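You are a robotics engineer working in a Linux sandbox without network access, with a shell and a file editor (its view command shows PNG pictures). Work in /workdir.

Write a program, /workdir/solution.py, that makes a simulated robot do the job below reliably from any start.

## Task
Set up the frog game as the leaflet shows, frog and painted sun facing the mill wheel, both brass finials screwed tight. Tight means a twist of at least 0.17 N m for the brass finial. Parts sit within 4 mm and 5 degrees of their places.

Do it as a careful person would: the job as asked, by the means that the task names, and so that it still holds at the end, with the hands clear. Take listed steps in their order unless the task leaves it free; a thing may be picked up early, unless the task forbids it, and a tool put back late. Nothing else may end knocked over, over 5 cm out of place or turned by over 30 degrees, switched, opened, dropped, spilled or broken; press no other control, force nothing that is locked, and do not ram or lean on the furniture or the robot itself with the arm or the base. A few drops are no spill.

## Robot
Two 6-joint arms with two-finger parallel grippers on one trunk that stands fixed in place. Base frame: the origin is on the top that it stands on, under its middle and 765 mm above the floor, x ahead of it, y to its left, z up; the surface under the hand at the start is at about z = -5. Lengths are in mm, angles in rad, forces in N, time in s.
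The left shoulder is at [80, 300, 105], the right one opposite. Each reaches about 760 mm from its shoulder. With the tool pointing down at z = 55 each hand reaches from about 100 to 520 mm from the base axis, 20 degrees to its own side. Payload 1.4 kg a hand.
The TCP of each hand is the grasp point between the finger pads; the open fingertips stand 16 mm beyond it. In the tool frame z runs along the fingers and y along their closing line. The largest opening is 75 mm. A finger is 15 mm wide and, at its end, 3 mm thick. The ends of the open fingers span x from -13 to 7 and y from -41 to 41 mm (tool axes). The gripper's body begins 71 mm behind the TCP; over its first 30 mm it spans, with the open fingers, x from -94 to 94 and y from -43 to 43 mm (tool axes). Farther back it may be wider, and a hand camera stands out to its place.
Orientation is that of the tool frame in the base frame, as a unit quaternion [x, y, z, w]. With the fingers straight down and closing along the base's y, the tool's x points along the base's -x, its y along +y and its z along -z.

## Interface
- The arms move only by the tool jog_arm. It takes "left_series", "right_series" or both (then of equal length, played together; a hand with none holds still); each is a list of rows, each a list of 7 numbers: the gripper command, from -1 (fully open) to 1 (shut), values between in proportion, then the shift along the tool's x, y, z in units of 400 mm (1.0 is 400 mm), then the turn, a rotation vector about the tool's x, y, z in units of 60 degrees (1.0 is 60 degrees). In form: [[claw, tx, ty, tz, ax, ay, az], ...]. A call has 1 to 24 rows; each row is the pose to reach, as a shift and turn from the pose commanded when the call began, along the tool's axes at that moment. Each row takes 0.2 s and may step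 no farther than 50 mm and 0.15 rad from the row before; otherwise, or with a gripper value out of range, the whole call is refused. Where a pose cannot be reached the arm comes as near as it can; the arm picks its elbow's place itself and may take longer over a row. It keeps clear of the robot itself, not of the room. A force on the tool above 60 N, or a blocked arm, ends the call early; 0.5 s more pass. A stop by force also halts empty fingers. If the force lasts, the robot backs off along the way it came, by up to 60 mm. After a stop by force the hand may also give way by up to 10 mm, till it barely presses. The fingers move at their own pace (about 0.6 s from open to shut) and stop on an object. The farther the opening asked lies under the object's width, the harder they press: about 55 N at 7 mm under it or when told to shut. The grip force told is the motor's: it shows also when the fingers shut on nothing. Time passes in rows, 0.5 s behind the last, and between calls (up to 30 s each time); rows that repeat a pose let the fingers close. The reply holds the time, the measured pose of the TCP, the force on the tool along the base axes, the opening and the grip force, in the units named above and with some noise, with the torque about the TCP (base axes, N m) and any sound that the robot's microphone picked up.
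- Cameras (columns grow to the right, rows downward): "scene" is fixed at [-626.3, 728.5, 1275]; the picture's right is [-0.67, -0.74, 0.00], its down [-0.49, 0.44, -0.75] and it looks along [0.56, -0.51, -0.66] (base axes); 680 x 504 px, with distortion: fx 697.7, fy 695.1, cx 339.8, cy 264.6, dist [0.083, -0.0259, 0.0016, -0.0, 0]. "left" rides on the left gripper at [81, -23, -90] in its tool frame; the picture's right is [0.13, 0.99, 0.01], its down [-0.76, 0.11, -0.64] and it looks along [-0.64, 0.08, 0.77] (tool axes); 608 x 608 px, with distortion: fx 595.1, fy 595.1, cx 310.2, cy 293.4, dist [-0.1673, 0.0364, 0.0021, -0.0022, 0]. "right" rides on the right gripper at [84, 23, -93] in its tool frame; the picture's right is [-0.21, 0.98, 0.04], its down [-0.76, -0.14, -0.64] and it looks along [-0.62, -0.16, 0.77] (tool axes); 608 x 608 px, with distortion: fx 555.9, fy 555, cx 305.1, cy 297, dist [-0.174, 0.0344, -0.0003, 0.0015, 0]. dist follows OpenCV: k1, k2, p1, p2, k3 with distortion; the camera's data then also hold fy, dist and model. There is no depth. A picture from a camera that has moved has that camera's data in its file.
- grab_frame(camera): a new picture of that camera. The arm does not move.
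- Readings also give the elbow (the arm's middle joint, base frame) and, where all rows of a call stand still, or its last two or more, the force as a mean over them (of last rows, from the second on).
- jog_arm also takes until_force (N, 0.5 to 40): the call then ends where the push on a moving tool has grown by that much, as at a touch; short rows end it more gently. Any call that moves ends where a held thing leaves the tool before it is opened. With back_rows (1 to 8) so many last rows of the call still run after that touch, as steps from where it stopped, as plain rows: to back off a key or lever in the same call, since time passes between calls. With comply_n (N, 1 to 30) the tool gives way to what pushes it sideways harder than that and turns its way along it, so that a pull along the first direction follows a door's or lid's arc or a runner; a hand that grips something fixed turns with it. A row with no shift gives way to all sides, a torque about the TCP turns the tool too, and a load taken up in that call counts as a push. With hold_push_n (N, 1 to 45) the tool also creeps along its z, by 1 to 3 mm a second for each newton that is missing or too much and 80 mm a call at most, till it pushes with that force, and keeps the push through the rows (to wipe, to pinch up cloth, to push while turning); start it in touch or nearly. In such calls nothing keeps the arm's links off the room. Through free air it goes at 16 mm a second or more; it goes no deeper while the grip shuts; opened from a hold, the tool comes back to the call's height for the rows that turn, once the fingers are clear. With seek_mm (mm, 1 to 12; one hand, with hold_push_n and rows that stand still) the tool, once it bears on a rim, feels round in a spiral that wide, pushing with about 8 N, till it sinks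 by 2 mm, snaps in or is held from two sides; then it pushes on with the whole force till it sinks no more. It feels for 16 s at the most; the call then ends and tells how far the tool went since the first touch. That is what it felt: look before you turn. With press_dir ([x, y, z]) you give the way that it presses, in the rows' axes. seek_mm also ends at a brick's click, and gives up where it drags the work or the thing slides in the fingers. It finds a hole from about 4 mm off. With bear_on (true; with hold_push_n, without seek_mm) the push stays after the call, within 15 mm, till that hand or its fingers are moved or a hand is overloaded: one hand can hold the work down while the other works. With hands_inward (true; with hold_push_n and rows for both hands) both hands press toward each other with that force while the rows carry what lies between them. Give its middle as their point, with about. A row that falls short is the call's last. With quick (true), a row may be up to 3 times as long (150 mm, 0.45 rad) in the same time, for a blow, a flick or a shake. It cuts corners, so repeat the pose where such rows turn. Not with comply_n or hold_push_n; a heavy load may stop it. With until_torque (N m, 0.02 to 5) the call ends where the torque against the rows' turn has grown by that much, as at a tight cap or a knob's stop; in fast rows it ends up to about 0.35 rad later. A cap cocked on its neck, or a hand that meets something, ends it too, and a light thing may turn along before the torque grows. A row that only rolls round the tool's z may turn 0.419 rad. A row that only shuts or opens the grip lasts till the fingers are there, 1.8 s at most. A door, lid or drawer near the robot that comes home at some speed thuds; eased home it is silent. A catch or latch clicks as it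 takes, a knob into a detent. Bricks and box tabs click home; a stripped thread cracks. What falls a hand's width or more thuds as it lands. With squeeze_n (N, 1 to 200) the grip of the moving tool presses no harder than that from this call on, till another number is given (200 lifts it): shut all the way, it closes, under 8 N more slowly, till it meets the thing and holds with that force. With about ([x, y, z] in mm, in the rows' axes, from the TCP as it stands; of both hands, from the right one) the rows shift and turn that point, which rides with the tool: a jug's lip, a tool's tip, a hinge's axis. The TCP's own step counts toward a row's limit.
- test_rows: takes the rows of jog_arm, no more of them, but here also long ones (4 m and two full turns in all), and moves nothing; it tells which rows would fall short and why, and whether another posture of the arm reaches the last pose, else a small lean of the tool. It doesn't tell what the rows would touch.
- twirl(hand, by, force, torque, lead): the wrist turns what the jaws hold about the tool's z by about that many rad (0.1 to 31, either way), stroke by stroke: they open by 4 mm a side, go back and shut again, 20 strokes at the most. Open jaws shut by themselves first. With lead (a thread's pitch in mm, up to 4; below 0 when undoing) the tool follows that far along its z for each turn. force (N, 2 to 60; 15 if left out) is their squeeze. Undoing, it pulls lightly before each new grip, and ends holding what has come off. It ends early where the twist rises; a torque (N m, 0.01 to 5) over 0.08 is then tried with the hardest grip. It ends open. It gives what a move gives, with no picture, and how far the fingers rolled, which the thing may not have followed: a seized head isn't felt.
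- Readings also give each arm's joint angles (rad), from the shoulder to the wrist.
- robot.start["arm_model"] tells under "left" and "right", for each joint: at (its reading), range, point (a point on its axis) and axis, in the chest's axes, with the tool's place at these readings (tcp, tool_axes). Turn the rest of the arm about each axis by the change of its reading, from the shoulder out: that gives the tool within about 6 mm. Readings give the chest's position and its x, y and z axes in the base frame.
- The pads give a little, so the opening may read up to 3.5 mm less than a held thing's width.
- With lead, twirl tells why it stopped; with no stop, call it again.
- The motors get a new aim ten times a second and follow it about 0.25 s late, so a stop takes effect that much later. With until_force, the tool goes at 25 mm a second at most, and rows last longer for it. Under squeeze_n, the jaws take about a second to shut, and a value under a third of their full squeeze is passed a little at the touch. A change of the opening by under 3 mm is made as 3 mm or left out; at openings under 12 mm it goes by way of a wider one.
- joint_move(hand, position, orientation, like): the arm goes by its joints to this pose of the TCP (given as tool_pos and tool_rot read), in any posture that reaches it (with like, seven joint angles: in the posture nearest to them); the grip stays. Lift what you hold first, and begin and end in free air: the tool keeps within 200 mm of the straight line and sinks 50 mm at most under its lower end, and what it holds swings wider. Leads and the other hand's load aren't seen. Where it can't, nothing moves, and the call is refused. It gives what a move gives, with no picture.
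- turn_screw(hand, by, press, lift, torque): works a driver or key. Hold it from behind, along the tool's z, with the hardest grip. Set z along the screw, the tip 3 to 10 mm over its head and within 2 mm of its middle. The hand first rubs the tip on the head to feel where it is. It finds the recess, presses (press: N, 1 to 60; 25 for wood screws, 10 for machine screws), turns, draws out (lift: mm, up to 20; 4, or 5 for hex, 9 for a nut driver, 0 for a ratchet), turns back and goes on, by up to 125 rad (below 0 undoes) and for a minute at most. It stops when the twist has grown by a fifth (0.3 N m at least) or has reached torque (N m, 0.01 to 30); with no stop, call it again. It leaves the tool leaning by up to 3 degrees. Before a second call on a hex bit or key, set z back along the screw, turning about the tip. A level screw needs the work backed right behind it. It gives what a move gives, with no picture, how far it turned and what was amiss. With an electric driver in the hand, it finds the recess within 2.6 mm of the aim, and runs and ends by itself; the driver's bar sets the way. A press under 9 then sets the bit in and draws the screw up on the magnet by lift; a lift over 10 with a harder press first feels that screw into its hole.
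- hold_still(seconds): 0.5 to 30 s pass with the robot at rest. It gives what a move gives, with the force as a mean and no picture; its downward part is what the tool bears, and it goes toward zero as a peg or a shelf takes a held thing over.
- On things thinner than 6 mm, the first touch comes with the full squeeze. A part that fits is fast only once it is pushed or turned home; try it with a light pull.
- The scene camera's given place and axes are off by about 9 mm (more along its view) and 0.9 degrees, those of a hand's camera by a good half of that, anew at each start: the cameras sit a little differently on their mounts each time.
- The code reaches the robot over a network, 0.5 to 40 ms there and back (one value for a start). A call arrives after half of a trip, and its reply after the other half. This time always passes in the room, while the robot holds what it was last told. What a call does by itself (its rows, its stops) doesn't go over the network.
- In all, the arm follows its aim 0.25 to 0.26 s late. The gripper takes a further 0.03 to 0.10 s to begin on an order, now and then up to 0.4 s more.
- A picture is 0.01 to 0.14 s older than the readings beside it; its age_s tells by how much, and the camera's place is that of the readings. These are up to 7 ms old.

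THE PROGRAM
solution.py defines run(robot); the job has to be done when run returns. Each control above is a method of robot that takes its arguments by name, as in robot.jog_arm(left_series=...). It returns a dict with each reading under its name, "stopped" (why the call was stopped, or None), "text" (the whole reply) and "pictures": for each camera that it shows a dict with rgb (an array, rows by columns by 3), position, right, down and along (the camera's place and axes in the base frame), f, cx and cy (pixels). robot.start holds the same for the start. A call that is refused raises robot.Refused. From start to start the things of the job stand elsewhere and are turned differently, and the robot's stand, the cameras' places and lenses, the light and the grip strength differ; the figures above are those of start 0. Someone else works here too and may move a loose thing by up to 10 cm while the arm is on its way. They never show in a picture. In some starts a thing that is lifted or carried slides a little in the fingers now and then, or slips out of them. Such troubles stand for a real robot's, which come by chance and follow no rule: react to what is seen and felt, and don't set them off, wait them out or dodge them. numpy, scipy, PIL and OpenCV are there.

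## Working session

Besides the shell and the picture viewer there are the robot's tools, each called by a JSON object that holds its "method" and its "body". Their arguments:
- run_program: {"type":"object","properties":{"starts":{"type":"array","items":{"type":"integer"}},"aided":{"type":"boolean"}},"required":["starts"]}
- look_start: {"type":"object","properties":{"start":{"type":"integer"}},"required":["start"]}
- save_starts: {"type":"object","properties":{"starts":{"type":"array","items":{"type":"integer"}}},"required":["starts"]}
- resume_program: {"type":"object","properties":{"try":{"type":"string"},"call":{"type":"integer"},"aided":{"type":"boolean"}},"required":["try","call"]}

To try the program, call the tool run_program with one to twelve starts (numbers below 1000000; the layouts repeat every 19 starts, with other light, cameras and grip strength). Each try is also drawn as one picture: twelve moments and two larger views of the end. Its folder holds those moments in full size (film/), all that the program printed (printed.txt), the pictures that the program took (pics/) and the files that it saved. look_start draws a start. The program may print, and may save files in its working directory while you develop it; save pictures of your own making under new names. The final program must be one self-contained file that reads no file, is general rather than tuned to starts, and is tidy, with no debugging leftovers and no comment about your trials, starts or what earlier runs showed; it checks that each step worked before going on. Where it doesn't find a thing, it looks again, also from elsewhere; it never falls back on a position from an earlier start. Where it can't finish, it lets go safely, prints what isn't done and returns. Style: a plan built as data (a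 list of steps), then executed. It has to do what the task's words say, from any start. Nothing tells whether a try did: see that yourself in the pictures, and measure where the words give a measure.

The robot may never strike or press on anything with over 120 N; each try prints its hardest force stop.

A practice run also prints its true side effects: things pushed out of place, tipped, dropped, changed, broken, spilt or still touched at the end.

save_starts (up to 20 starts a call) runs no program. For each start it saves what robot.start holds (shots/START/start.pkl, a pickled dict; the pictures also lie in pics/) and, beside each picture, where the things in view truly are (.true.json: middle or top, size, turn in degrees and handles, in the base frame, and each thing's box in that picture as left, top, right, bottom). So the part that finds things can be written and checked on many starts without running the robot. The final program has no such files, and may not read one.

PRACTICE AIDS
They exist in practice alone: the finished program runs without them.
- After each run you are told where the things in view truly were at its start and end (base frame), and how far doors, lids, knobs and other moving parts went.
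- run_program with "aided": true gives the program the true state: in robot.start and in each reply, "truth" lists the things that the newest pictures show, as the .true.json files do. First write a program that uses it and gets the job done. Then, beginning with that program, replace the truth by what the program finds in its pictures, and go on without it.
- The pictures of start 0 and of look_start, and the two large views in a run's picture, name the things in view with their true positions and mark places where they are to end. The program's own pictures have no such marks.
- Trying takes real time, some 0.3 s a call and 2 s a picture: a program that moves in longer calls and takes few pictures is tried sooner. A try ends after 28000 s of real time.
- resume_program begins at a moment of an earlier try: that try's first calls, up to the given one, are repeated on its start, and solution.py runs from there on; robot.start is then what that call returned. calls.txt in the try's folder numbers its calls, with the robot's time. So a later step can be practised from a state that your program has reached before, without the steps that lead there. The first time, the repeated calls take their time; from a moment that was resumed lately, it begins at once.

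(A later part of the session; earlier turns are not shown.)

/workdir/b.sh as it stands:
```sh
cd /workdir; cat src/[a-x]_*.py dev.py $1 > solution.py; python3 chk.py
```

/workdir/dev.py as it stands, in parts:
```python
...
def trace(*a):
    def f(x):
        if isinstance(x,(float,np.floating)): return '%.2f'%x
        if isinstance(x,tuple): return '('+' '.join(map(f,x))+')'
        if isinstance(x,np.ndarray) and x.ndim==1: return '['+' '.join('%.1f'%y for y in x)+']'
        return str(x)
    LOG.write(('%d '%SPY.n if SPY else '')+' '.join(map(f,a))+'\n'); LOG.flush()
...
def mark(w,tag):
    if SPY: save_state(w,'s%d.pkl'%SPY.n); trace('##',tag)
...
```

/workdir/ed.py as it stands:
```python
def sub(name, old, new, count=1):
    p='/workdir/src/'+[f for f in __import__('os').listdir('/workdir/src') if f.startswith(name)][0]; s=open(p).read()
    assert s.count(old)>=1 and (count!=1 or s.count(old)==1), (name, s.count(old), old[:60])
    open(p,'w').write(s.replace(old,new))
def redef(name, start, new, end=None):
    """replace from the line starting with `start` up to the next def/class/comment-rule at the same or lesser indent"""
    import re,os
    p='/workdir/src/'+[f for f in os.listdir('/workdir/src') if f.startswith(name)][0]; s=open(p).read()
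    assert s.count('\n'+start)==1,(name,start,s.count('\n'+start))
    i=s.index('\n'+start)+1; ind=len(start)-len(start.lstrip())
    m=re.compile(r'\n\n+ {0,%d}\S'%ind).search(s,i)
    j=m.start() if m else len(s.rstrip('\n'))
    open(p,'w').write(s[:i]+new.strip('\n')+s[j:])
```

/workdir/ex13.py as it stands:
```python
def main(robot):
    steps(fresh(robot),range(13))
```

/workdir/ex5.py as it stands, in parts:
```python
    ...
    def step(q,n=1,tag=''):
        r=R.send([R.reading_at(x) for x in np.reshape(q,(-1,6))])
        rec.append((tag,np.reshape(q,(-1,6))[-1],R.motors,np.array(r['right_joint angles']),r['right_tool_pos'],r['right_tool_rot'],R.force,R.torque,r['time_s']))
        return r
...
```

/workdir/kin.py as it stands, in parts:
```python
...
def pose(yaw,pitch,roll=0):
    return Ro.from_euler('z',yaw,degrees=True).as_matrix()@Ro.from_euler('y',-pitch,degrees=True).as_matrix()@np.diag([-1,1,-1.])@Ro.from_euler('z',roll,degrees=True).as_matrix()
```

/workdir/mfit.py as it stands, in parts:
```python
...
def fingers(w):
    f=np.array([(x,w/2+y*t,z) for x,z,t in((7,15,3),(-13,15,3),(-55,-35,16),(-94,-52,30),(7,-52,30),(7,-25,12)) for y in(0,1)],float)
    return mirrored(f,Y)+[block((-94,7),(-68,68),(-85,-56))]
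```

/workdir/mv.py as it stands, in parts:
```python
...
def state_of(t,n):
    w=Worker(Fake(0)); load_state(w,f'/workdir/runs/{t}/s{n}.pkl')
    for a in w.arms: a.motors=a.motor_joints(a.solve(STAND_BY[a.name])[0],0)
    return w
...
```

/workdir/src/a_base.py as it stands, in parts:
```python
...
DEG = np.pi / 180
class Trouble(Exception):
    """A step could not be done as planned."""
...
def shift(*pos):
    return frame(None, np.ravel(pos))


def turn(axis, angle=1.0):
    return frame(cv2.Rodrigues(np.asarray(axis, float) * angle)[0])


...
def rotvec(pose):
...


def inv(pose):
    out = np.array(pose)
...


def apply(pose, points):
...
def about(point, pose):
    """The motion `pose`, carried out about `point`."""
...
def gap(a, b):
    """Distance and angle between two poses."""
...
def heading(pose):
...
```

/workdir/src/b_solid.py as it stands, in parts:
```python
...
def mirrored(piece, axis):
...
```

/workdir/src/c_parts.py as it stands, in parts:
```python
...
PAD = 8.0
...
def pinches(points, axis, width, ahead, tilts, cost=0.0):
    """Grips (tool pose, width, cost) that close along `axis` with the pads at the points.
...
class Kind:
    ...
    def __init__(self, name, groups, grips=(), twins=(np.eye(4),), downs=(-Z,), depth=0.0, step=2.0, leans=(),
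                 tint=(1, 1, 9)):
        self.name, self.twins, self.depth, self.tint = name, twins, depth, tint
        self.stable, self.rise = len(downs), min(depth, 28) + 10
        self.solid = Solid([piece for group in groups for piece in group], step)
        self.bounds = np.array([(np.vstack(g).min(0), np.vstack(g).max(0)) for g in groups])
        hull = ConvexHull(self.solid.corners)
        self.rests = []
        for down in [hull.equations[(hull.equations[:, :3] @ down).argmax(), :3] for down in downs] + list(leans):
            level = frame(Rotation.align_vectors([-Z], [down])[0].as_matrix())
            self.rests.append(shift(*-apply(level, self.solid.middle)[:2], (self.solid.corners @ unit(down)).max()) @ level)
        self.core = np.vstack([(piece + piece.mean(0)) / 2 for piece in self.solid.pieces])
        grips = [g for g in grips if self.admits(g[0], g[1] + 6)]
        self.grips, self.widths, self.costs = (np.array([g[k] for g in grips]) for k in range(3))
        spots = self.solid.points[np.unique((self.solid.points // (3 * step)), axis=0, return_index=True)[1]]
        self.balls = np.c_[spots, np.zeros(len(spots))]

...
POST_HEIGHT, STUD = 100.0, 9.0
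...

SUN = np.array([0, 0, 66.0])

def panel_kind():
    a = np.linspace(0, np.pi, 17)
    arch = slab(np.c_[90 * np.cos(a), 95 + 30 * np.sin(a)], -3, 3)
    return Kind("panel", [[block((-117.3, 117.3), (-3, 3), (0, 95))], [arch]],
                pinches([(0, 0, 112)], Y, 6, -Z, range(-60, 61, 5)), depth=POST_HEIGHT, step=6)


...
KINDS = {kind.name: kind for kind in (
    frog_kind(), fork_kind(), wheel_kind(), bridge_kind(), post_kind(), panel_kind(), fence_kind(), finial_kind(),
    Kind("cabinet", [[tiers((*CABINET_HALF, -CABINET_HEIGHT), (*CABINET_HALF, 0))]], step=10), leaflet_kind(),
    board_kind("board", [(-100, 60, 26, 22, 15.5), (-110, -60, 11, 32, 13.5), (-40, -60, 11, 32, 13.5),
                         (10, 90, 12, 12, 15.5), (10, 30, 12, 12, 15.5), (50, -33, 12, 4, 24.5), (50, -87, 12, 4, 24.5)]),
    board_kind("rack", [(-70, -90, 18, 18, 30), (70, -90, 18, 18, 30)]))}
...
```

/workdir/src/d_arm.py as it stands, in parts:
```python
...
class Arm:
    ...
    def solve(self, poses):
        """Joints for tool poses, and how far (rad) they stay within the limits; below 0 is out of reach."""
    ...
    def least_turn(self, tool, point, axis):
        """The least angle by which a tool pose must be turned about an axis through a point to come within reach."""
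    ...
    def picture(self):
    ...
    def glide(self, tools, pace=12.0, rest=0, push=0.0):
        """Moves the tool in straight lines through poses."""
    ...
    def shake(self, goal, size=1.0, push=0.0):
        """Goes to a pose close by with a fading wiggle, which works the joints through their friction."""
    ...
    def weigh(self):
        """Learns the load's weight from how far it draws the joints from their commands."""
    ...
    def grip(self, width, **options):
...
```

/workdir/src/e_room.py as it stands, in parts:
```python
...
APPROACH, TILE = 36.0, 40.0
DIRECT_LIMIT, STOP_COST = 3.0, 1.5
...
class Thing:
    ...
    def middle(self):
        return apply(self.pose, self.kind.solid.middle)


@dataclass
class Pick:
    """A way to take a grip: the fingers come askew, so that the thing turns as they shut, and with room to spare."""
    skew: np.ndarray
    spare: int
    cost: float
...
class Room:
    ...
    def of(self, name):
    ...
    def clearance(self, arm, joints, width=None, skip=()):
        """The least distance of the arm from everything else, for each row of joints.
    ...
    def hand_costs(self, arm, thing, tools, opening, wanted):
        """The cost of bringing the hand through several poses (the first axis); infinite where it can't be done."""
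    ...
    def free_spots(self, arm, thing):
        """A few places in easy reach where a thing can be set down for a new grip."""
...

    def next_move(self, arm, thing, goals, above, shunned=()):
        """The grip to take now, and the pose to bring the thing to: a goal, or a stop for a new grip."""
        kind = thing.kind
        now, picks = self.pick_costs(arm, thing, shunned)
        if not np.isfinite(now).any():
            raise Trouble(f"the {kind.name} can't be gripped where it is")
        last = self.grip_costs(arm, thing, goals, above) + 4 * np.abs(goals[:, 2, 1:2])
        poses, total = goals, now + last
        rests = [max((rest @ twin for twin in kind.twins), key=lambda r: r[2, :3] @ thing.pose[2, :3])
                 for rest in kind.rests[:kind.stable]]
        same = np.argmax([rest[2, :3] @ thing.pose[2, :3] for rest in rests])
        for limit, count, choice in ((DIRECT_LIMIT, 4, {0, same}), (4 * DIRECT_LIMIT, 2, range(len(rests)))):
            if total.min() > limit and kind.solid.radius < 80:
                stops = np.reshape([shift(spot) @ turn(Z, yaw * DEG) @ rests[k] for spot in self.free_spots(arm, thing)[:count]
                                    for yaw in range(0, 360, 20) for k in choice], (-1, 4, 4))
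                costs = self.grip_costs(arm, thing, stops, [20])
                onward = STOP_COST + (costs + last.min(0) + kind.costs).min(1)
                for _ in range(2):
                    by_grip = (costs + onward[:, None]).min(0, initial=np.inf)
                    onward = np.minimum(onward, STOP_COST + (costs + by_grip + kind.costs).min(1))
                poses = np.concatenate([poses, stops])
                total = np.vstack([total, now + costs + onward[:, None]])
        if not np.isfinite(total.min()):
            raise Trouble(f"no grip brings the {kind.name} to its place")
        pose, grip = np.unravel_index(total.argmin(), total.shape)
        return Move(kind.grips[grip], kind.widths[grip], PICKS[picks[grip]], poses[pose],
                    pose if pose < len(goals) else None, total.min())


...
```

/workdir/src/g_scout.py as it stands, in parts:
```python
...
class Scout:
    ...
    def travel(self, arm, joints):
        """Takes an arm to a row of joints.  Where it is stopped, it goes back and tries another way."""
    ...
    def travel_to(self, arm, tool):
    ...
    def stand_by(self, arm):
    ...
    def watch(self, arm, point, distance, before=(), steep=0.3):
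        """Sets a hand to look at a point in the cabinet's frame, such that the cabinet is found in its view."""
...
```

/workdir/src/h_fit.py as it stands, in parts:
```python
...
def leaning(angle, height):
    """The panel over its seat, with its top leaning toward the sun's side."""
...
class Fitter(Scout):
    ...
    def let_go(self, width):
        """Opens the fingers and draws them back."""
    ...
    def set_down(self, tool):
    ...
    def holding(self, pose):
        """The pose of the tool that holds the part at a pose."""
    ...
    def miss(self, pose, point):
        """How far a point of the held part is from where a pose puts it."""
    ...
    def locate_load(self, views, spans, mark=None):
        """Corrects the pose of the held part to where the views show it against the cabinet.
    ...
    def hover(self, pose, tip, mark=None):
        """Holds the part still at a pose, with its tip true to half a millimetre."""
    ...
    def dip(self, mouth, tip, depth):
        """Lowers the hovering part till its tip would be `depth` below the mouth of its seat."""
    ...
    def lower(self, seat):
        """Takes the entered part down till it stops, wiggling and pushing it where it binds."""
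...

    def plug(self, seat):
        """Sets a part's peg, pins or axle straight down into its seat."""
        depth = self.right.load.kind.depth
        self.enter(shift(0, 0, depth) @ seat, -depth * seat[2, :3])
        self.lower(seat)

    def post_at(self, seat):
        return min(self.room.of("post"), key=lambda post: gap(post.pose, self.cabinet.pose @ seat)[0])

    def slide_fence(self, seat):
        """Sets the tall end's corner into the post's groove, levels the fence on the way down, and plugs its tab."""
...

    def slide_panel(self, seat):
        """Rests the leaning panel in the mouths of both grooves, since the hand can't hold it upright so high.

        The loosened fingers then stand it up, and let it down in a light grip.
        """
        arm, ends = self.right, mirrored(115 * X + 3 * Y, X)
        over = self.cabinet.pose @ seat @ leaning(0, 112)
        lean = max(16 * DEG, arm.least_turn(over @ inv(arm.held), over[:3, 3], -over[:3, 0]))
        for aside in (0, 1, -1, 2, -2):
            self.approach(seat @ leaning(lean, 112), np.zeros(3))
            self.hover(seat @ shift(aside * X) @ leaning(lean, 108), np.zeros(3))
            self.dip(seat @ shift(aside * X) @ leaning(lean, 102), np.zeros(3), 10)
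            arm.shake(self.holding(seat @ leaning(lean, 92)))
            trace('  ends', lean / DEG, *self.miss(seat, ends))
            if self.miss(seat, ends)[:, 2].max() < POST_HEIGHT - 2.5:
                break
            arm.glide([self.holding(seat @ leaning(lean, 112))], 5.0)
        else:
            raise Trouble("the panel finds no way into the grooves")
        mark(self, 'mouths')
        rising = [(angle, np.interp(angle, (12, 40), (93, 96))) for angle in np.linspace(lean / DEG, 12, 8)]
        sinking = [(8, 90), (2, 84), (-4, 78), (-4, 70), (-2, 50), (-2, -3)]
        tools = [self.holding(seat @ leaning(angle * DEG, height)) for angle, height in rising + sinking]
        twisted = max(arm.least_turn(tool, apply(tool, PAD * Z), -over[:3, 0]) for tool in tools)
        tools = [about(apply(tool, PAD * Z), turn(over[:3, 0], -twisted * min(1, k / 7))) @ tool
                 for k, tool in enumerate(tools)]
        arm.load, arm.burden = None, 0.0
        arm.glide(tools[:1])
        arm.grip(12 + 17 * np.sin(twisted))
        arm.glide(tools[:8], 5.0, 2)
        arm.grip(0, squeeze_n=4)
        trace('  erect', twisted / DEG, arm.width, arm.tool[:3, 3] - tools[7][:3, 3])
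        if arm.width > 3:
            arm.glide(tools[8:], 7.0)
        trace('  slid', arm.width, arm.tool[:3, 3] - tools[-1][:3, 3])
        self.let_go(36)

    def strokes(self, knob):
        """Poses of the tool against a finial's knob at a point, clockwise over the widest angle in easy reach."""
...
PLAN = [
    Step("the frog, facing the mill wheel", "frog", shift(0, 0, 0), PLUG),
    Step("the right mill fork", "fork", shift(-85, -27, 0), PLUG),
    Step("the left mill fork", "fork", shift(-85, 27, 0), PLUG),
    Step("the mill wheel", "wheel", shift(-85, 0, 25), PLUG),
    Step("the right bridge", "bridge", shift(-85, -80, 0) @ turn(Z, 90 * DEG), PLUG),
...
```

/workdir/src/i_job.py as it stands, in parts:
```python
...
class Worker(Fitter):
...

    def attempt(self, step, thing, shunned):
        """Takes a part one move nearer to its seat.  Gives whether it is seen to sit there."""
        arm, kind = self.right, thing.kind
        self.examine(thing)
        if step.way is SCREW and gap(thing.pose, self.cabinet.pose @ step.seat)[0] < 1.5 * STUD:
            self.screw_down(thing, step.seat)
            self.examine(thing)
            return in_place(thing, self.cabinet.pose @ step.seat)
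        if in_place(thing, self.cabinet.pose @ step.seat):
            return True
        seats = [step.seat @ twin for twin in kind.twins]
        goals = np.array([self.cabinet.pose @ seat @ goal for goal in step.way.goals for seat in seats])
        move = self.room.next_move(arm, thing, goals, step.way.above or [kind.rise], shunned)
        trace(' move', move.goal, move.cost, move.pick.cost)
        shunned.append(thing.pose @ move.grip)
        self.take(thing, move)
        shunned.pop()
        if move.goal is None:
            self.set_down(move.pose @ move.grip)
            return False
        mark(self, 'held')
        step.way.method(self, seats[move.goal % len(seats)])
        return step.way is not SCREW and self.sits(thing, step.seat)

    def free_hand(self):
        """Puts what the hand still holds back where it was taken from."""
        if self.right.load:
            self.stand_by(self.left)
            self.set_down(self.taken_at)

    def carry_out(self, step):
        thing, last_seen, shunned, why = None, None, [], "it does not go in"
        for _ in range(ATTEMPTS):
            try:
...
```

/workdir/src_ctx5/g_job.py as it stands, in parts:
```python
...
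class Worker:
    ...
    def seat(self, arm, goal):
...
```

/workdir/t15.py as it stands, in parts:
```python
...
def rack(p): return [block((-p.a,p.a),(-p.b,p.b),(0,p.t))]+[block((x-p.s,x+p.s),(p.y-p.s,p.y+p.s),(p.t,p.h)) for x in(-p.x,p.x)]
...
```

```bash
cd /workdir && python3 - <<'E'
from ed import *
redef('h_','    def lift','''
    def unwedge(self):
        """Frees a panel that is jammed in one slot of the rack because its other end stands beside the other slot.

        That end, the lower one, is raised over its slot and swung into line, as far as the arm reaches.
        """
        arm, panel = self.right, self.right.load.pose
        side, tool = np.sign(panel[2, 0]), arm.tool
        slot = apply(panel, (70 * side, 0, 10))
        askew = sum(np.arctan(np.tan(heading(rack.pose) - heading(panel))) for rack in self.room.of("rack"))
        raised = shift(3 * Z) @ about(slot, turn(panel[:3, 1], side * 12 * DEG)) @ tool
        tools = [raised, about(slot, turn(Z, np.clip(askew, -8 * DEG, 8 * DEG))) @ raised]
        if arm.solve(shift(0, 0, arm.load.kind.rise) @ tools)[1].min() > 0:
            arm.glide(tools, 4.0, 2, 1.0 * Z)
            trace('  unwedged', askew / DEG, arm.tool[:3, 3] - tools[1][:3, 3], rotvec(arm.tool @ inv(tools[1])) / DEG)

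    def lift(self):
        """Raises the held part straight up, twisting it to and fro and pulling harder where it sticks."""
        arm, kind = self.right, self.right.load.kind
        if kind.name == "panel" and 1 * DEG < abs(arm.load.pose[2, 0]) < 5 * DEG:
            self.unwedge()
        top, middle = shift(0, 0, kind.rise) @ arm.tool, arm.load.middle
        twists = [about(middle, turn(Z, angle * DEG)) @ top for angle in (4, -4, 3, -3, 1.5)]
        for pull in (0, 0.5, 1.5, 3, 4.5, 7):
            arm.glide([tool for tool in twists if pull and arm.solve(tool)[1] > -0.05] + [top], 8.0, 2, pull * Z)
            trace('  lift', pull, arm.tool[:3, 3] - top[:3, 3])
            if arm.tool[2, 3] > top[2, 3] - 7:
                arm.burden = pull
                arm.weigh()
                trace('  weight', arm.burden, arm.width)
                return
        raise Trouble(f"the {kind.name} is stuck")
''')
redef('h_','    def approach','''
    def approach(self, pose, tip, mark=None):
        """Brings the held part to a pose and finds it there from three sides; the left hand stays to watch.

        It begins anew where the cabinet has been moved or the part has slid far in the fingers.
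        `pose` is a function, since what the arm can reach depends on how the part is held.
        """
        arm = self.right
        for _ in range(4):
            held, point = arm.held, apply(pose(), tip) * [0.9, 0.9, 0.6]
            self.travel_to(arm, self.holding(pose()))
            views, best_place = [self.watch(self.left, point, 260)], self.left.joints
            views.append(self.watch(self.left, point, 260, views))
            if not self.move_cabinet(views, 6):
                weight = self.locate_load(views + [self.picture(arm)], (3, 8, 15), mark)
                if weight > 0.42 and np.less(gap(inv(held), inv(arm.held)), (10, 5 * DEG)).all():
                    return self.travel(self.left, best_place)
            self.stand_by(self.left)
        raise Trouble(f"the {arm.load.kind.name} is not to be seen in the fingers")
''')
redef('g_','    def follow_cabinet','''
    def move_cabinet(self, views, least):
        """Takes the cabinet, with all that is fitted to it, to where the views show it, if that is `least` mm away in all."""
        seen, was = [view.pose @ inv(view.on_cabinet) for view in views], self.cabinet.pose
        trace('  cabinet', *[gap(pose, was) for pose in seen])
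        if min(np.hypot(*np.multiply(gap(pose, was), (1, 150))) for pose in seen) < least:
            return False
        self.cabinet.pose = shift(*np.mean(seen, 0)[:2, 3], was[2, 3]) @ turn(Z, heading(np.mean(seen, 0)))
        trace('CABINET', gap(self.cabinet.pose, was))
        for thing in self.room.things:
            if thing.seat is not None:
                thing.pose = self.cabinet.pose @ thing.seat
        return True

    def follow_cabinet(self):
        self.stand_by(self.left)
        self.move_cabinet([self.watch(self.right, -30 * X, 330, steep=0.7)], 2.5)
''')
E
grep -n "approach(\|enter(" src/*.py
```

```text
src/h_fit.py:145:    def approach(self, pose, tip, mark=None):
src/h_fit.py:184:    def enter(self, mouth, tip, mark=None, sunk=3.0):
src/h_fit.py:188:                self.approach(shift(0, 0, 10) @ mouth, tip, mark)
src/h_fit.py:219:        self.enter(shift(0, 0, depth) @ seat, -depth * seat[2, :3])
src/h_fit.py:230:        self.enter(seat @ rearing(angle, POST_HEIGHT), FENCE_CORNER, self.post_at(seat))
src/h_fit.py:234:        self.enter(seat @ shift(-FENCE_TAB), FENCE_TAB)
src/h_fit.py:246:            self.approach(seat @ leaning(lean, 112), np.zeros(3))
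src/h_fit.py:294:        self.enter(seat @ shift(0, 0, STUD), np.zeros(3), self.post_at(seat), 1.0)
```

```bash
cd /workdir && python3 - <<'E'
from ed import *
redef('h_','    def approach','''
    def approach(self, pose, tip, mark=None):
        """Brings the held part to a pose and finds it there from three sides; the left hand stays to watch."""
        arm, held, point = self.right, self.right.held, apply(pose, tip) * [0.9, 0.9, 0.6]
        self.travel_to(arm, self.holding(pose))
        views, best_place = [self.watch(self.left, point, 260)], self.left.joints
        views.append(self.watch(self.left, point, 260, views))
        if self.move_cabinet(views, 6):
            raise Trouble("the cabinet has moved")
        if self.locate_load(views + [self.picture(arm)], (3, 8, 15), mark) < 0.4:
            raise Trouble(f"the {arm.load.kind.name} is not to be seen in the fingers")
        if np.greater(gap(inv(held), inv(arm.held)), (8, 5 * DEG)).any():
            raise Trouble(f"the {arm.load.kind.name} has slid in the fingers")
        self.travel(self.left, best_place)
        arm.glide([self.holding(pose)], 5.0)
''')
redef('h_','    def enter','''
    def enter(self, mouth, tip, mark=None, sunk=3.0, before=0):
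        """Gets the tip of the held part into its seat; at the pose `mouth` the tip is level with the seat's rim."""
        self.approach(shift(-before, 0, 10) @ mouth, tip, mark)
        for _ in range(2):
            self.hover(shift(0, 0, 6) @ mouth, tip, mark)
            self.dip(mouth, tip, 6)
            for size in (0.6, 1.0, 0):
                if self.miss(mouth, tip)[2] < -sunk:
                    return
                self.right.shake(self.holding(shift(0, 0, -6) @ mouth), size)
                trace('  shaken', self.miss(mouth, tip))
            self.right.glide([self.holding(shift(0, 0, 10) @ mouth)], 5.0)
        raise Trouble(f"the {self.right.load.kind.name} finds no way into its seat")
''')
redef('h_','    def plug','''
    def plug(self, seat):
        """Sets a part's peg, pins or axle straight down into its seat."""
        arm, depth = self.right, self.right.load.kind.depth
        joints, room = arm.solve(self.holding(seat))
        if room < 0 or self.room.clearance(arm, joints, arm.width + 6, [arm.load]) < -4:
            raise Trouble(f"the {arm.load.kind.name} sits too far askew in the fingers")
        self.enter(shift(0, 0, depth) @ seat, -depth * seat[2, :3])
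        self.lower(seat)
''')
sub('h_',"FENCE_CORNER, self.post_at(seat))","FENCE_CORNER, self.post_at(seat), before=12)")
sub('h_',"self.approach(seat @ leaning(lean, 112), np.zeros(3))","self.approach(shift(-18 * X) @ seat @ leaning(lean, 112), np.zeros(3))")
sub('e_','''    def next_move(self''','''    def stops(self, arm, thing, rests, count):
        """Poses in which a thing could rest at a few free places."""
        return np.reshape([shift(spot) @ turn(Z, yaw * DEG) @ rest for spot in self.free_spots(arm, thing)[:count]
                           for yaw in range(0, 360, 20) for rest in rests], (-1, 4, 4))

    def way_down(self, arm):
        """A pose of the tool that sets its load down at a free place, or None."""
        tools = self.stops(arm, arm.load, arm.load.rests, 3) @ inv(arm.held)
        stages = [tools, tools @ shift(0, 0, -APPROACH), shift(0, 0, arm.load.kind.rise) @ tools]
        costs = self.hand_costs(arm, arm.load, stages, round(arm.width) + 12, tools[:, 2, 2] < -0.1)
        return tools[costs.argmin()] if np.isfinite(costs).any() else None

    def next_move(self''')
sub('e_','''        rests = [max((rest @ twin for twin in kind.twins), key=lambda r: r[2, :3] @ thing.pose[2, :3])
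                 for rest in kind.rests[:kind.stable]]
        same = np.argmax([rest[2, :3] @ thing.pose[2, :3] for rest in rests])
        for limit, count, choice in ((DIRECT_LIMIT, 4, {0, same}), (4 * DIRECT_LIMIT, 2, range(len(rests)))):
            if total.min() > limit and kind.solid.radius < 80:
                stops = np.reshape([shift(spot) @ turn(Z, yaw * DEG) @ rests[k] for spot in self.free_spots(arm, thing)[:count]
                                    for yaw in range(0, 360, 20) for k in choice], (-1, 4, 4))
''','''        upright_or_same = thing.rests[list({0, np.argmax(thing.rests[:, 2, :3] @ thing.pose[2, :3])})]
        for limit, count, rests in ((DIRECT_LIMIT, 4, upright_or_same), (4 * DIRECT_LIMIT, 2, thing.rests)):
            if total.min() > limit and kind.small:
                stops = self.stops(arm, thing, rests, count)
''')
sub('e_','''        return apply(self.pose, self.kind.solid.middle)
''','''        return apply(self.pose, self.kind.solid.middle)

    @property
    def rests(self):
        """The ways in which it can lie, each as near to its present pose as its symmetry allows."""
        return np.array([max((rest @ twin for twin in self.kind.twins), key=lambda r: r[2, :3] @ self.pose[2, :3])
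                         for rest in self.kind.rests[:self.kind.stable]])
''')
sub('c_',"""        self.bounds = np.array(""","""        self.small = self.solid.radius < 80
        self.bounds = np.array(""")
sub('i_','''        step.way.method(self, seats[move.goal % len(seats)])
''','''        self.fit(step.way, seats[move.goal % len(seats)])
''')
sub('i_','''    def attempt(self''','''    def fit(self, way, seat):
        """Fits the held part, beginning anew where that is cut short while the hand still holds it."""
        for tries_left in reversed(range(4 if self.right.load.kind.small else 7)):
            try:
                return way.method(self, seat)
            except Trouble as trouble:
                trace('AGAIN', trouble)
                if isinstance(trouble, Lost) or not (self.right.load and tries_left):
                    raise
                self.stand_by(self.left)

    def attempt(self''')
redef('i_','    def free_hand','''
    def free_hand(self):
        """Puts down what the hand still holds: at a free place, or else where it was taken from."""
        arm = self.right
        if arm.load:
            self.stand_by(self.left)
            tool = self.room.way_down(arm) if arm.load.kind.small else None
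            self.set_down(self.taken_at if tool is None else tool)
''')
E
cat > t53.py <<'E'
from mv import *
print({k:(v.small,round(v.solid.radius)) for k,v in KINDS.items()})
for f in sorted(glob.glob('runs/043_start35/s*.pkl')):
    w=state_of('043_start35',int(f.split('/s')[-1][:-4]))
    if w.right.load and w.right.load.kind.small:
        T=w.room.way_down(w.right); print(w.right.load.kind.name,None if T is None else ((T@w.right.held)[2,:3],T[:3,3]))
E
python3 t53.py; sh b.sh ex13.py; cat src/f_find.py
```

```text
{'frog': (np.True_, 43), 'fork': (np.True_, 27), 'wheel': (np.True_, 35), 'bridge': (np.True_, 36), 'post': (np.True_, 69), 'panel': (np.False_, 133), 'fence': (np.False_, 97), 'finial': (np.True_, 22), 'cabinet': (np.False_, 193), 'leaflet': (np.False_, 258), 'board': (np.False_, 208), 'rack': (np.False_, 208)}
finial (array([-0., -0.,  1.]), array([ 156.33, -571.43,   16.07]))
frog (array([-0.,  0.,  1.]), array([ 123.54, -574.04,   21.36]))
fork (array([0., 0., 1.]), array([202.11, -50.42,  31.39]))
fork (array([0., 0., 1.]), array([202.36, -50.21,  31.7 ]))
wheel None
bridge (array([ 0., -0.,  1.]), array([ 128.05, -570.7 ,   17.17]))
bridge (array([-0., -1.,  0.]), array([ 151.44, -589.06,    6.9 ]))
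post (array([0., 0., 1.]), array([ 164.8 , -566.62,   96.43]))
post (array([0., 0., 1.]), array([ 157.75, -570.56,   94.62]))
finial (array([ 0., -0.,  1.]), array([ 166.79, -567.43,   17.24]))
ATTR? min 1317
ATTR? min 973
ATTR? clip 1318


# ---------------------------------------------------------------- finding things

BEARERS = ("cabinet", "board", "rack")
PARTS = {"panel": 1, "fence": 2, "post": 2, "wheel": 1, "frog": 1, "bridge": 2, "finial": 2, "fork": 2}
BEHIND_BOARD = block((170, 210, 250), (-240, -200, -160), [0])


def spread(mm, degrees):
    return np.diag(np.r_[np.broadcast_to(mm, 3), np.broadcast_to(degrees, 3) * DEG])


def spread_about(axes, doubt):
    """A doubt that holds along and about `axes`, which is a pose in the thing's own frame."""
    rot = axes[:3, :3]
    return np.block([[rot, np.cross(axes[:3, 3], rot.T).T], [np.zeros((3, 3)), rot]]) @ doubt


def lying_doubt(kind, pose, mm, degrees):
    """A doubt along the room's axes, about the middle of a thing."""
    return spread_about(inv(pose) @ shift(apply(pose, kind.solid.middle)), spread(mm, degrees))


def ways_to_lie(kind, yaws=None):
    """Poses on the ground at the origin, turned in steps that move the outline by a few mm."""
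    poses = []
    for rest in kind.rests:
        reach = np.linalg.norm(apply(rest, kind.solid.corners)[:, :2], axis=1).max()
        alike = sum((rest @ twin @ inv(rest))[2, 2] > 0.999 for twin in kind.twins)
        low, high = yaws or (0, 2 * np.pi / alike)
        poses += [turn(Z, yaw) @ rest for yaw in np.linspace(low, high, int((high - low) * reach / 8) + 2)[:-1]]
    return np.array(poses)


def overlap(one, other):
    """How deep two things would lie in each other."""
    return -min(b.kind.solid.distance(apply(inv(b.pose) @ a.pose, a.kind.core)).min()
                for a, b in ((one, other), (other, one)))


def likeness(colours, kind):
    """1 for colours that are those of a kind, down to 0 for those far from it."""
    red, green, blue = np.moveaxis(colours + 0.01, -1, 0)
    return np.clip(2 - np.hypot(green / red - kind.tint[0], blue / red - kind.tint[1]) / kind.tint[2], 0, 1)


def colours_at(views, points, screens):
    """The colours of the points, wherever they show."""
    colours = [np.zeros((0, 3))]
    for view in views:
        uv = view.project(points)
        shown = view.inside(uv)
        for solid, pose, _ in [*screens, *view.screens]:
            shown &= ~solid.hides(apply(inv(pose), points), apply(inv(pose), view.pose[:3, 3]), 1.5)
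        colours.append(sample(view.image, uv)[shown])
    return np.vstack(colours)


def judged(fit, kind, views, screens):
    """A fit with its score marked down where the colour is not that of the kind."""
    colours = colours_at(views, apply(fit.pose, kind.core), screens)
    fit.score *= 0.5 + 0.5 * likeness(np.median(colours, 0), kind) if len(colours) else 0.5
    return fit


def sun_side(views, pose, screens):
    """Above 0 if the sun is painted on the +y face of a panel at this pose, below 0 if on the other."""
    votes = 0
    for view in views:
        side = unit(apply(inv(pose), view.pose[:3, 3]) - SUN)[1]
        disc = SUN + block(range(-16, 17, 4), [3 * np.sign(side)], range(-12, 21, 4))
        colours = colours_at([view], apply(pose, disc), screens)
        votes += side * np.where(colours[:, 2] < 0.3 * colours[:, 0], 1, -1).sum()
    return votes


class Finder:
    """Finds things by their outlines in a set of views."""

    SCALE = 3

    def __init__(self, room, views):
        self.room, self.views = room, views
        self.clear = [view.open_map()[::self.SCALE, ::self.SCALE].copy() for view in views]
        self.unknown = [clear.copy() for clear in self.clear]
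        self.maps = [view.edge_maps(self.SCALE, view.open_map()) for view in views]
        for thing in room.things:
            self.strike_out(thing)

    def strike_out(self, thing):
        """Takes the edges that a known thing accounts for out of the maps."""
        solid = thing.kind.solid
        for view, maps, unknown in zip(self.views, self.maps, self.unknown):
            _, uv, normal, _ = shown_edges(view, solid, thing.pose, ())
            u, v = np.rint(uv.T / self.SCALE + MAP_BORDER).astype(int)
            for slant, down, right in itertools.product((-1, 0, 1), range(-2, 3), range(-2, 3)):
                cells = (slants(normal) + slant) % SLANTS, v + down, u + right
                maps[cells] = maps[cells].clip(None, 0)
            if len(uv) and thing.kind.name not in BEARERS:
                unknown *= view.open_map([(solid, thing.pose, 0.0)])[::self.SCALE, ::self.SCALE]
                maps[:] = maps * np.pad(unknown, MAP_BORDER)

    def shares(self, spots, radius):
        """For each view and spot, how well the ground round the spot shows."""
        around = radius * 0.5 * block((-1, 0, 1), (-1, 0, 1), (0,)) + 15 * Z
        return np.array([sample(clear, view.project(spots[:, None] + around) / self.SCALE, cv2.BORDER_CONSTANT).mean(1)
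                         * self.room.bare(view.pose[:3, 3], spots + 25 * Z)
                         * np.minimum(1, (300 + 2 * radius) / np.linalg.norm(view.pose[:3, 3] - spots, axis=1))
                         for view, clear in zip(self.views, self.clear)])

    def tinted(self, kind):
        """For each view, a map of what is not yet known and has the colour of a kind."""
        return [cv2.GaussianBlur(likeness(view.image[::self.SCALE, ::self.SCALE], kind) ** 3 * unknown, (0, 0), 2)
                for view, unknown in zip(self.views, self.unknown)]

    def busy(self, kind, spots, count):
        """The spots where most views show edges in a kind's colour that nothing accounts for."""
        shares, inner = self.shares(spots, 30.0), slice(MAP_BORDER, -MAP_BORDER)
        edges = [sample(cv2.GaussianBlur(maps[:, inner, inner].max(0).clip(0) * (tinted + 0.03), (0, 0), 8),
                        view.project(spots[None] + 15 * Z) / self.SCALE)[0]
                 for view, maps, tinted in zip(self.views, self.maps, self.tinted(kind))]
        return spots[np.argsort(-(shares * np.sqrt(edges)).sum(0) / (shares.sum(0) + 0.7))[:count]]

    def search(self, kind, spots, poses, count):
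        """The likeliest of the poses, each tried all over the tiles round some spots."""
        ticks, tinted, found = np.arange(-TILE / 2, TILE / 2, 2.5), self.tinted(kind), []
        core = kind.core[::len(kind.core) // 5 + 1] @ np.swapaxes(poses[:, :3, :3], 1, 2) + poses[:, None, :3, 3]
        tiles = []
        for places in spots[:, None] + block(ticks, ticks, (0,)):
            if kind.name in PARTS:
                places[:, 2] = self.room.level(places)
            high = places[:, 2] > self.room.table + 30
            tiles += [tile for tile in (places[high], places[~high]) if len(tile)]
        middles = np.array([tile.mean(0) for tile in tiles])
        for tile, middle, share in zip(tiles, middles, self.shares(middles, kind.solid.radius).T):
            best, total = [k for k in np.argsort(-share)[:5] if share[k] > 0.2], np.zeros((len(poses), len(tile)))
            for k in best:
                view = self.views[k]
                uv = view.project(middle + core)[:, :, None] + (view.project(tile) - view.project(middle))
                total += sweep(view, self.maps[k], self.SCALE, kind.solid, shift(middle) @ poses, tile - middle)
                total += 0.2 * sample(tinted[k], uv / self.SCALE).mean(1)
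            found += [(total[k].max() / (len(best) + 1), shift(tile[total[k].argmax()]) @ poses[k])
                      for k in np.argsort(-total.max(1))[:3] if len(best) > 1]
        chosen = []
        for _, pose in sorted(found, key=lambda f: -f[0]):
            if len(chosen) < count and not any(far < 10 and angle < 0.3 for far, angle in (gap(pose, p) for p in chosen)):
                chosen.append(pose)
        return chosen

    def refine(self, kind, pose, mm, degrees):
        middle = apply(pose, kind.solid.middle)
        share = self.shares(middle[None] - 15 * Z, kind.solid.radius)[:, 0]
        views = [self.views[k] for k in np.argsort(-share)[:7] if share[k] > 0.15]
        screens = self.room.screens(middle)
        fit = fit_solid(views, kind.solid, pose, lying_doubt(kind, pose, mm, degrees), screens, (12, 8, 5, 3, 2, 2), 0.9)
        return judged(fit, kind, views, screens)

    def adopt(self, name, fits, least):
        """Adds the best of the fits that lies in no known thing to the room.  Gives the new thing, or None."""
        for fit in sorted(fits, key=lambda f: -f.weight):
            thing = Thing(KINDS[name], fit.pose)
            others = [t for t in self.room.things if t.kind.name not in BEARERS]
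            if fit.weight > least and all(overlap(thing, other) < 2 for other in others):
                trace('found', name, fit.weight, thing.middle)
                if name == "panel" and sun_side(self.views, thing.pose, self.room.screens(thing.middle)) < 0:
                    thing.pose = thing.pose @ turn(Z, np.pi)
                self.room.things.append(thing)
                self.strike_out(thing)
                return thing
        return None

    def find_part(self, name, spots, least):
        kind = KINDS[name]
        poses = self.search(kind, self.busy(kind, spots, 40), ways_to_lie(kind), 10)
        return self.adopt(name, [self.refine(kind, pose, 3, 6) for pose in poses], least)

    def find_fixture(self, kind, spots):
        """Finds a thing that stands on the table, about in line with the cabinet."""
        room = self.room
        ahead = heading(room.of("cabinet")[0].pose)
        spots = np.c_[spots[:, :2], np.full(len(spots), room.table)]
        poses = self.search(kind, spots, ways_to_lie(kind, (ahead - 0.45, ahead + 0.45)), 5)
        return self.adopt(kind.name, [self.refine(kind, pose, (6, 6, 1.5), (0.2, 0.3, 2)) for pose in poses], 0.45)

    def find_at(self, name, pose):
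        """Finds a part that stands at about this pose."""
        kind, middle = KINDS[name], apply(pose, KINDS[name].solid.middle)
        views = [self.views[k] for k in np.argsort(-self.shares(middle[None] - 15 * Z, 60.0)[:, 0])[:6]]
        poses = [pose @ about(kind.solid.middle, turn(Z, yaw * DEG)) for yaw in range(-6, 7, 3)]
        doubt = lying_doubt(kind, pose, 3, 2)
        return self.adopt(name, [find_solid(views, kind.solid, poses, 14, doubt, self.room.screens(middle), 0.9)], 0.4)

    def find_rack(self):
        """Finds the rack with the posts, the fences and the panel in it."""
        rack = self.find_fixture(LADEN_RACK, self.open_ground())
        for name, place in RACK_PLACES if rack else ():
            self.find_at(name, rack.pose @ place)

    def open_ground(self):
        """The spots where a board would lie clear of the known ones."""
        spots = self.room.spots()
        for thing in self.room.things:
            if thing.kind.name in BEARERS:
                spots = spots[(np.abs(apply(inv(thing.pose), spots)[:, :2]) > thing.kind.bounds[0, 1, :2] + [130, 95]).any(1)]
        return spots

    def find_fixtures(self):
        """Finds the big things that are not yet known.  Gives whether none is missing."""
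        room = self.room
        if not room.of("board"):
            self.find_fixture(KINDS["board"], self.open_ground())
        if not room.of("rack"):
            self.find_rack()
        if not room.of("leaflet"):
            self.find_fixture(KINDS["leaflet"], apply(room.of("cabinet")[0].pose, BEHIND_BOARD))
        return all(room.of(name) for name in ("board", "rack", "leaflet"))

    def find_parts(self, spots, least):
        """Finds the parts that are not yet known.  Gives whether none is missing."""
        for name, count in PARTS.items():
            while len(self.room.of(name)) < count and self.find_part(name, spots, least):
                pass
        return all(len(self.room.of(name)) == count for name, count in PARTS.items())
```

```bash
cd /workdir && python3 - <<'E'
from ed import *
redef('h_','    def slide_panel','''
    def slide_panel(self, seat):
        """Rests the leaning panel in the mouths of both grooves, since the hand can't hold it upright so high."""
        arm, ends = self.right, mirrored(115 * X + 3 * Y, X)
        over = self.cabinet.pose @ seat @ leaning(0, 112)
        lean = max(16 * DEG, arm.least_turn(over @ inv(arm.held), over[:3, 3], -over[:3, 0]))
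        self.approach(shift(-18 * X) @ seat @ leaning(lean, 112), np.zeros(3))
        for aside in (0, 1, -1, 2, -2):
            self.hover(seat @ shift(aside * X) @ leaning(lean, 108), np.zeros(3))
            self.dip(seat @ shift(aside * X) @ leaning(lean, 102), np.zeros(3), 10)
            arm.shake(self.holding(seat @ leaning(lean, 92)))
            trace('  ends', lean / DEG, *self.miss(seat, ends))
            if self.miss(seat, ends)[:, 2].max() < POST_HEIGHT - 2.5:
                mark(self, 'mouths')
                return self.erect_panel(seat, lean)
            arm.glide([self.holding(seat @ leaning(lean, 112))], 5.0)
        raise Trouble("the panel finds no way into the grooves")

    def erect_panel(self, seat, lean):
        """Stands the leaning panel up between the loosened fingers, and lets it down the grooves in a light grip."""
        arm, along = self.right, (self.cabinet.pose @ seat)[:3, 0]
        rising = [(angle, np.interp(angle, (12, 40), (93, 96))) for angle in np.linspace(lean / DEG, 12, 8)]
        sinking = [(8, 90), (2, 84), (-4, 78), (-4, 70), (-2, 50), (-2, -3)]
        arm.load, arm.burden = None, 0.0
        arm.glide([self.holding(seat @ leaning(lean, rising[0][1]))])
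        arm.held = arm.held @ shift(0, 0, max(0, apply(inv(arm.held), PAD * Z)[2] - PANEL_GRIP - 2))
        tools = [self.holding(seat @ leaning(angle * DEG, height)) for angle, height in rising + sinking]
        twisted = max(arm.least_turn(tool, apply(tool, PAD * Z), -along) for tool in tools)
        tools = [about(apply(tool, PAD * Z), turn(along, -twisted * min(1, k / 7))) @ tool for k, tool in enumerate(tools)]
        arm.grip(12 + 17 * np.sin(twisted))
        arm.glide(tools[:8], 5.0, 2)
        arm.grip(0, squeeze_n=4)
        trace('  erect', twisted / DEG, arm.width, arm.tool[:3, 3] - tools[7][:3, 3])
        if arm.width > 3:
            arm.glide(tools[8:], 7.0)
        trace('  slid', arm.width, arm.tool[:3, 3] - tools[-1][:3, 3])
        self.let_go(36)
''')
sub('c_',"SUN = np.array([0, 0, 66.0])","SUN, PANEL_GRIP = 66.0 * Z, 112.0")
sub('c_',"pinches([(0, 0, 112)], Y","pinches([PANEL_GRIP * Z], Y")
E
cat > t53.py <<'E'
from mv import *
for f in sorted(glob.glob('runs/043_start35/s*.pkl')+glob.glob('runs/043_start28/s*.pkl')):
    w=state_of(f.split('/')[1],int(f.split('/s')[-1][:-4])); R=w.right
    if R.load and R.load.kind.small:
        K=R.load.kind
        print(K.name,[(round(float(R.solve(w.holding(p.seat@tw))[1]),2),round(float(w.room.clearance(R,R.solve(w.holding(p.seat@tw))[0],K.widths[np.argmin([gap(g,inv(R.held))[1] for g in K.grips])]+6,[R.load])[0]),1)) for p in PLAN if p.part==K.name for tw in K.twins if R.solve(w.holding(p.seat@tw))[1]>0][:5])
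E
python3 t53.py; sh b.sh ex13.py; python3 t8.py 1 5
```

```text
finial [(0.14, -3.9), (0.35, -4.4), (0.49, -4.4), (0.58, -3.9), (0.63, -2.9)]
frog [(0.42, 2.6)]
fork [(0.48, 13.6), (0.48, 13.6)]
fork [(0.69, 3.2), (0.68, 12.4)]
wheel [(0.32, 11.2), (0.19, 1.4), (0.51, 3.2), (0.67, 7.6)]
bridge [(0.28, 4.5), (0.36, 4.5)]
bridge [(0.3, 3.1), (0.18, 3.1), (0.36, 25.0)]
post [(0.83, 36.0), (0.77, 17.2)]
post [(0.82, 3.0), (0.76, 36.0)]
finial [(0.13, 13.4), (0.35, 11.5), (0.49, 10.8), (0.58, 10.8), (0.63, 11.7)]
finial [(0.84, -4.1), (0.93, -3.0), (0.97, -1.6), (0.98, 0.5), (0.95, -1.6)]
frog [(0.37, 2.5)]
fork [(0.68, 12.7), (0.65, 12.7)]
fork [(0.68, 3.2), (0.65, 13.0)]
wheel [(0.7, 8.0), (0.28, 11.1), (0.13, -2.4), (0.37, 1.7), (0.65, 3.7)]
bridge [(0.7, 1.1), (0.86, 1.1)]
bridge [(0.12, 3.9)]
post [(0.84, 36.0), (0.46, 36.0)]
post [(1.17, 3.0), (0.84, 36.0)]
finial [(0.54, 13.6), (0.44, 13.4), (0.27, 13.3), (0.17, 11.0), (0.37, 10.4)]
ATTR? min 1317
ATTR? min 973
ATTR? clip 1318
1 pan524:[6 40/47 3.1]x0 g3 fen426:[6 30/30 0.7]x65 g0 fen474:[6 40/40 0.8]x65 g0 n29 n17 6s
5 pan561:[6 55/60 p1.2 4.4]x0 g4 fen458:[6 30/30 0.7]x65 g0 fen509:[6 50/50 0.9]x65 g0 n29 n19 5s
209
```

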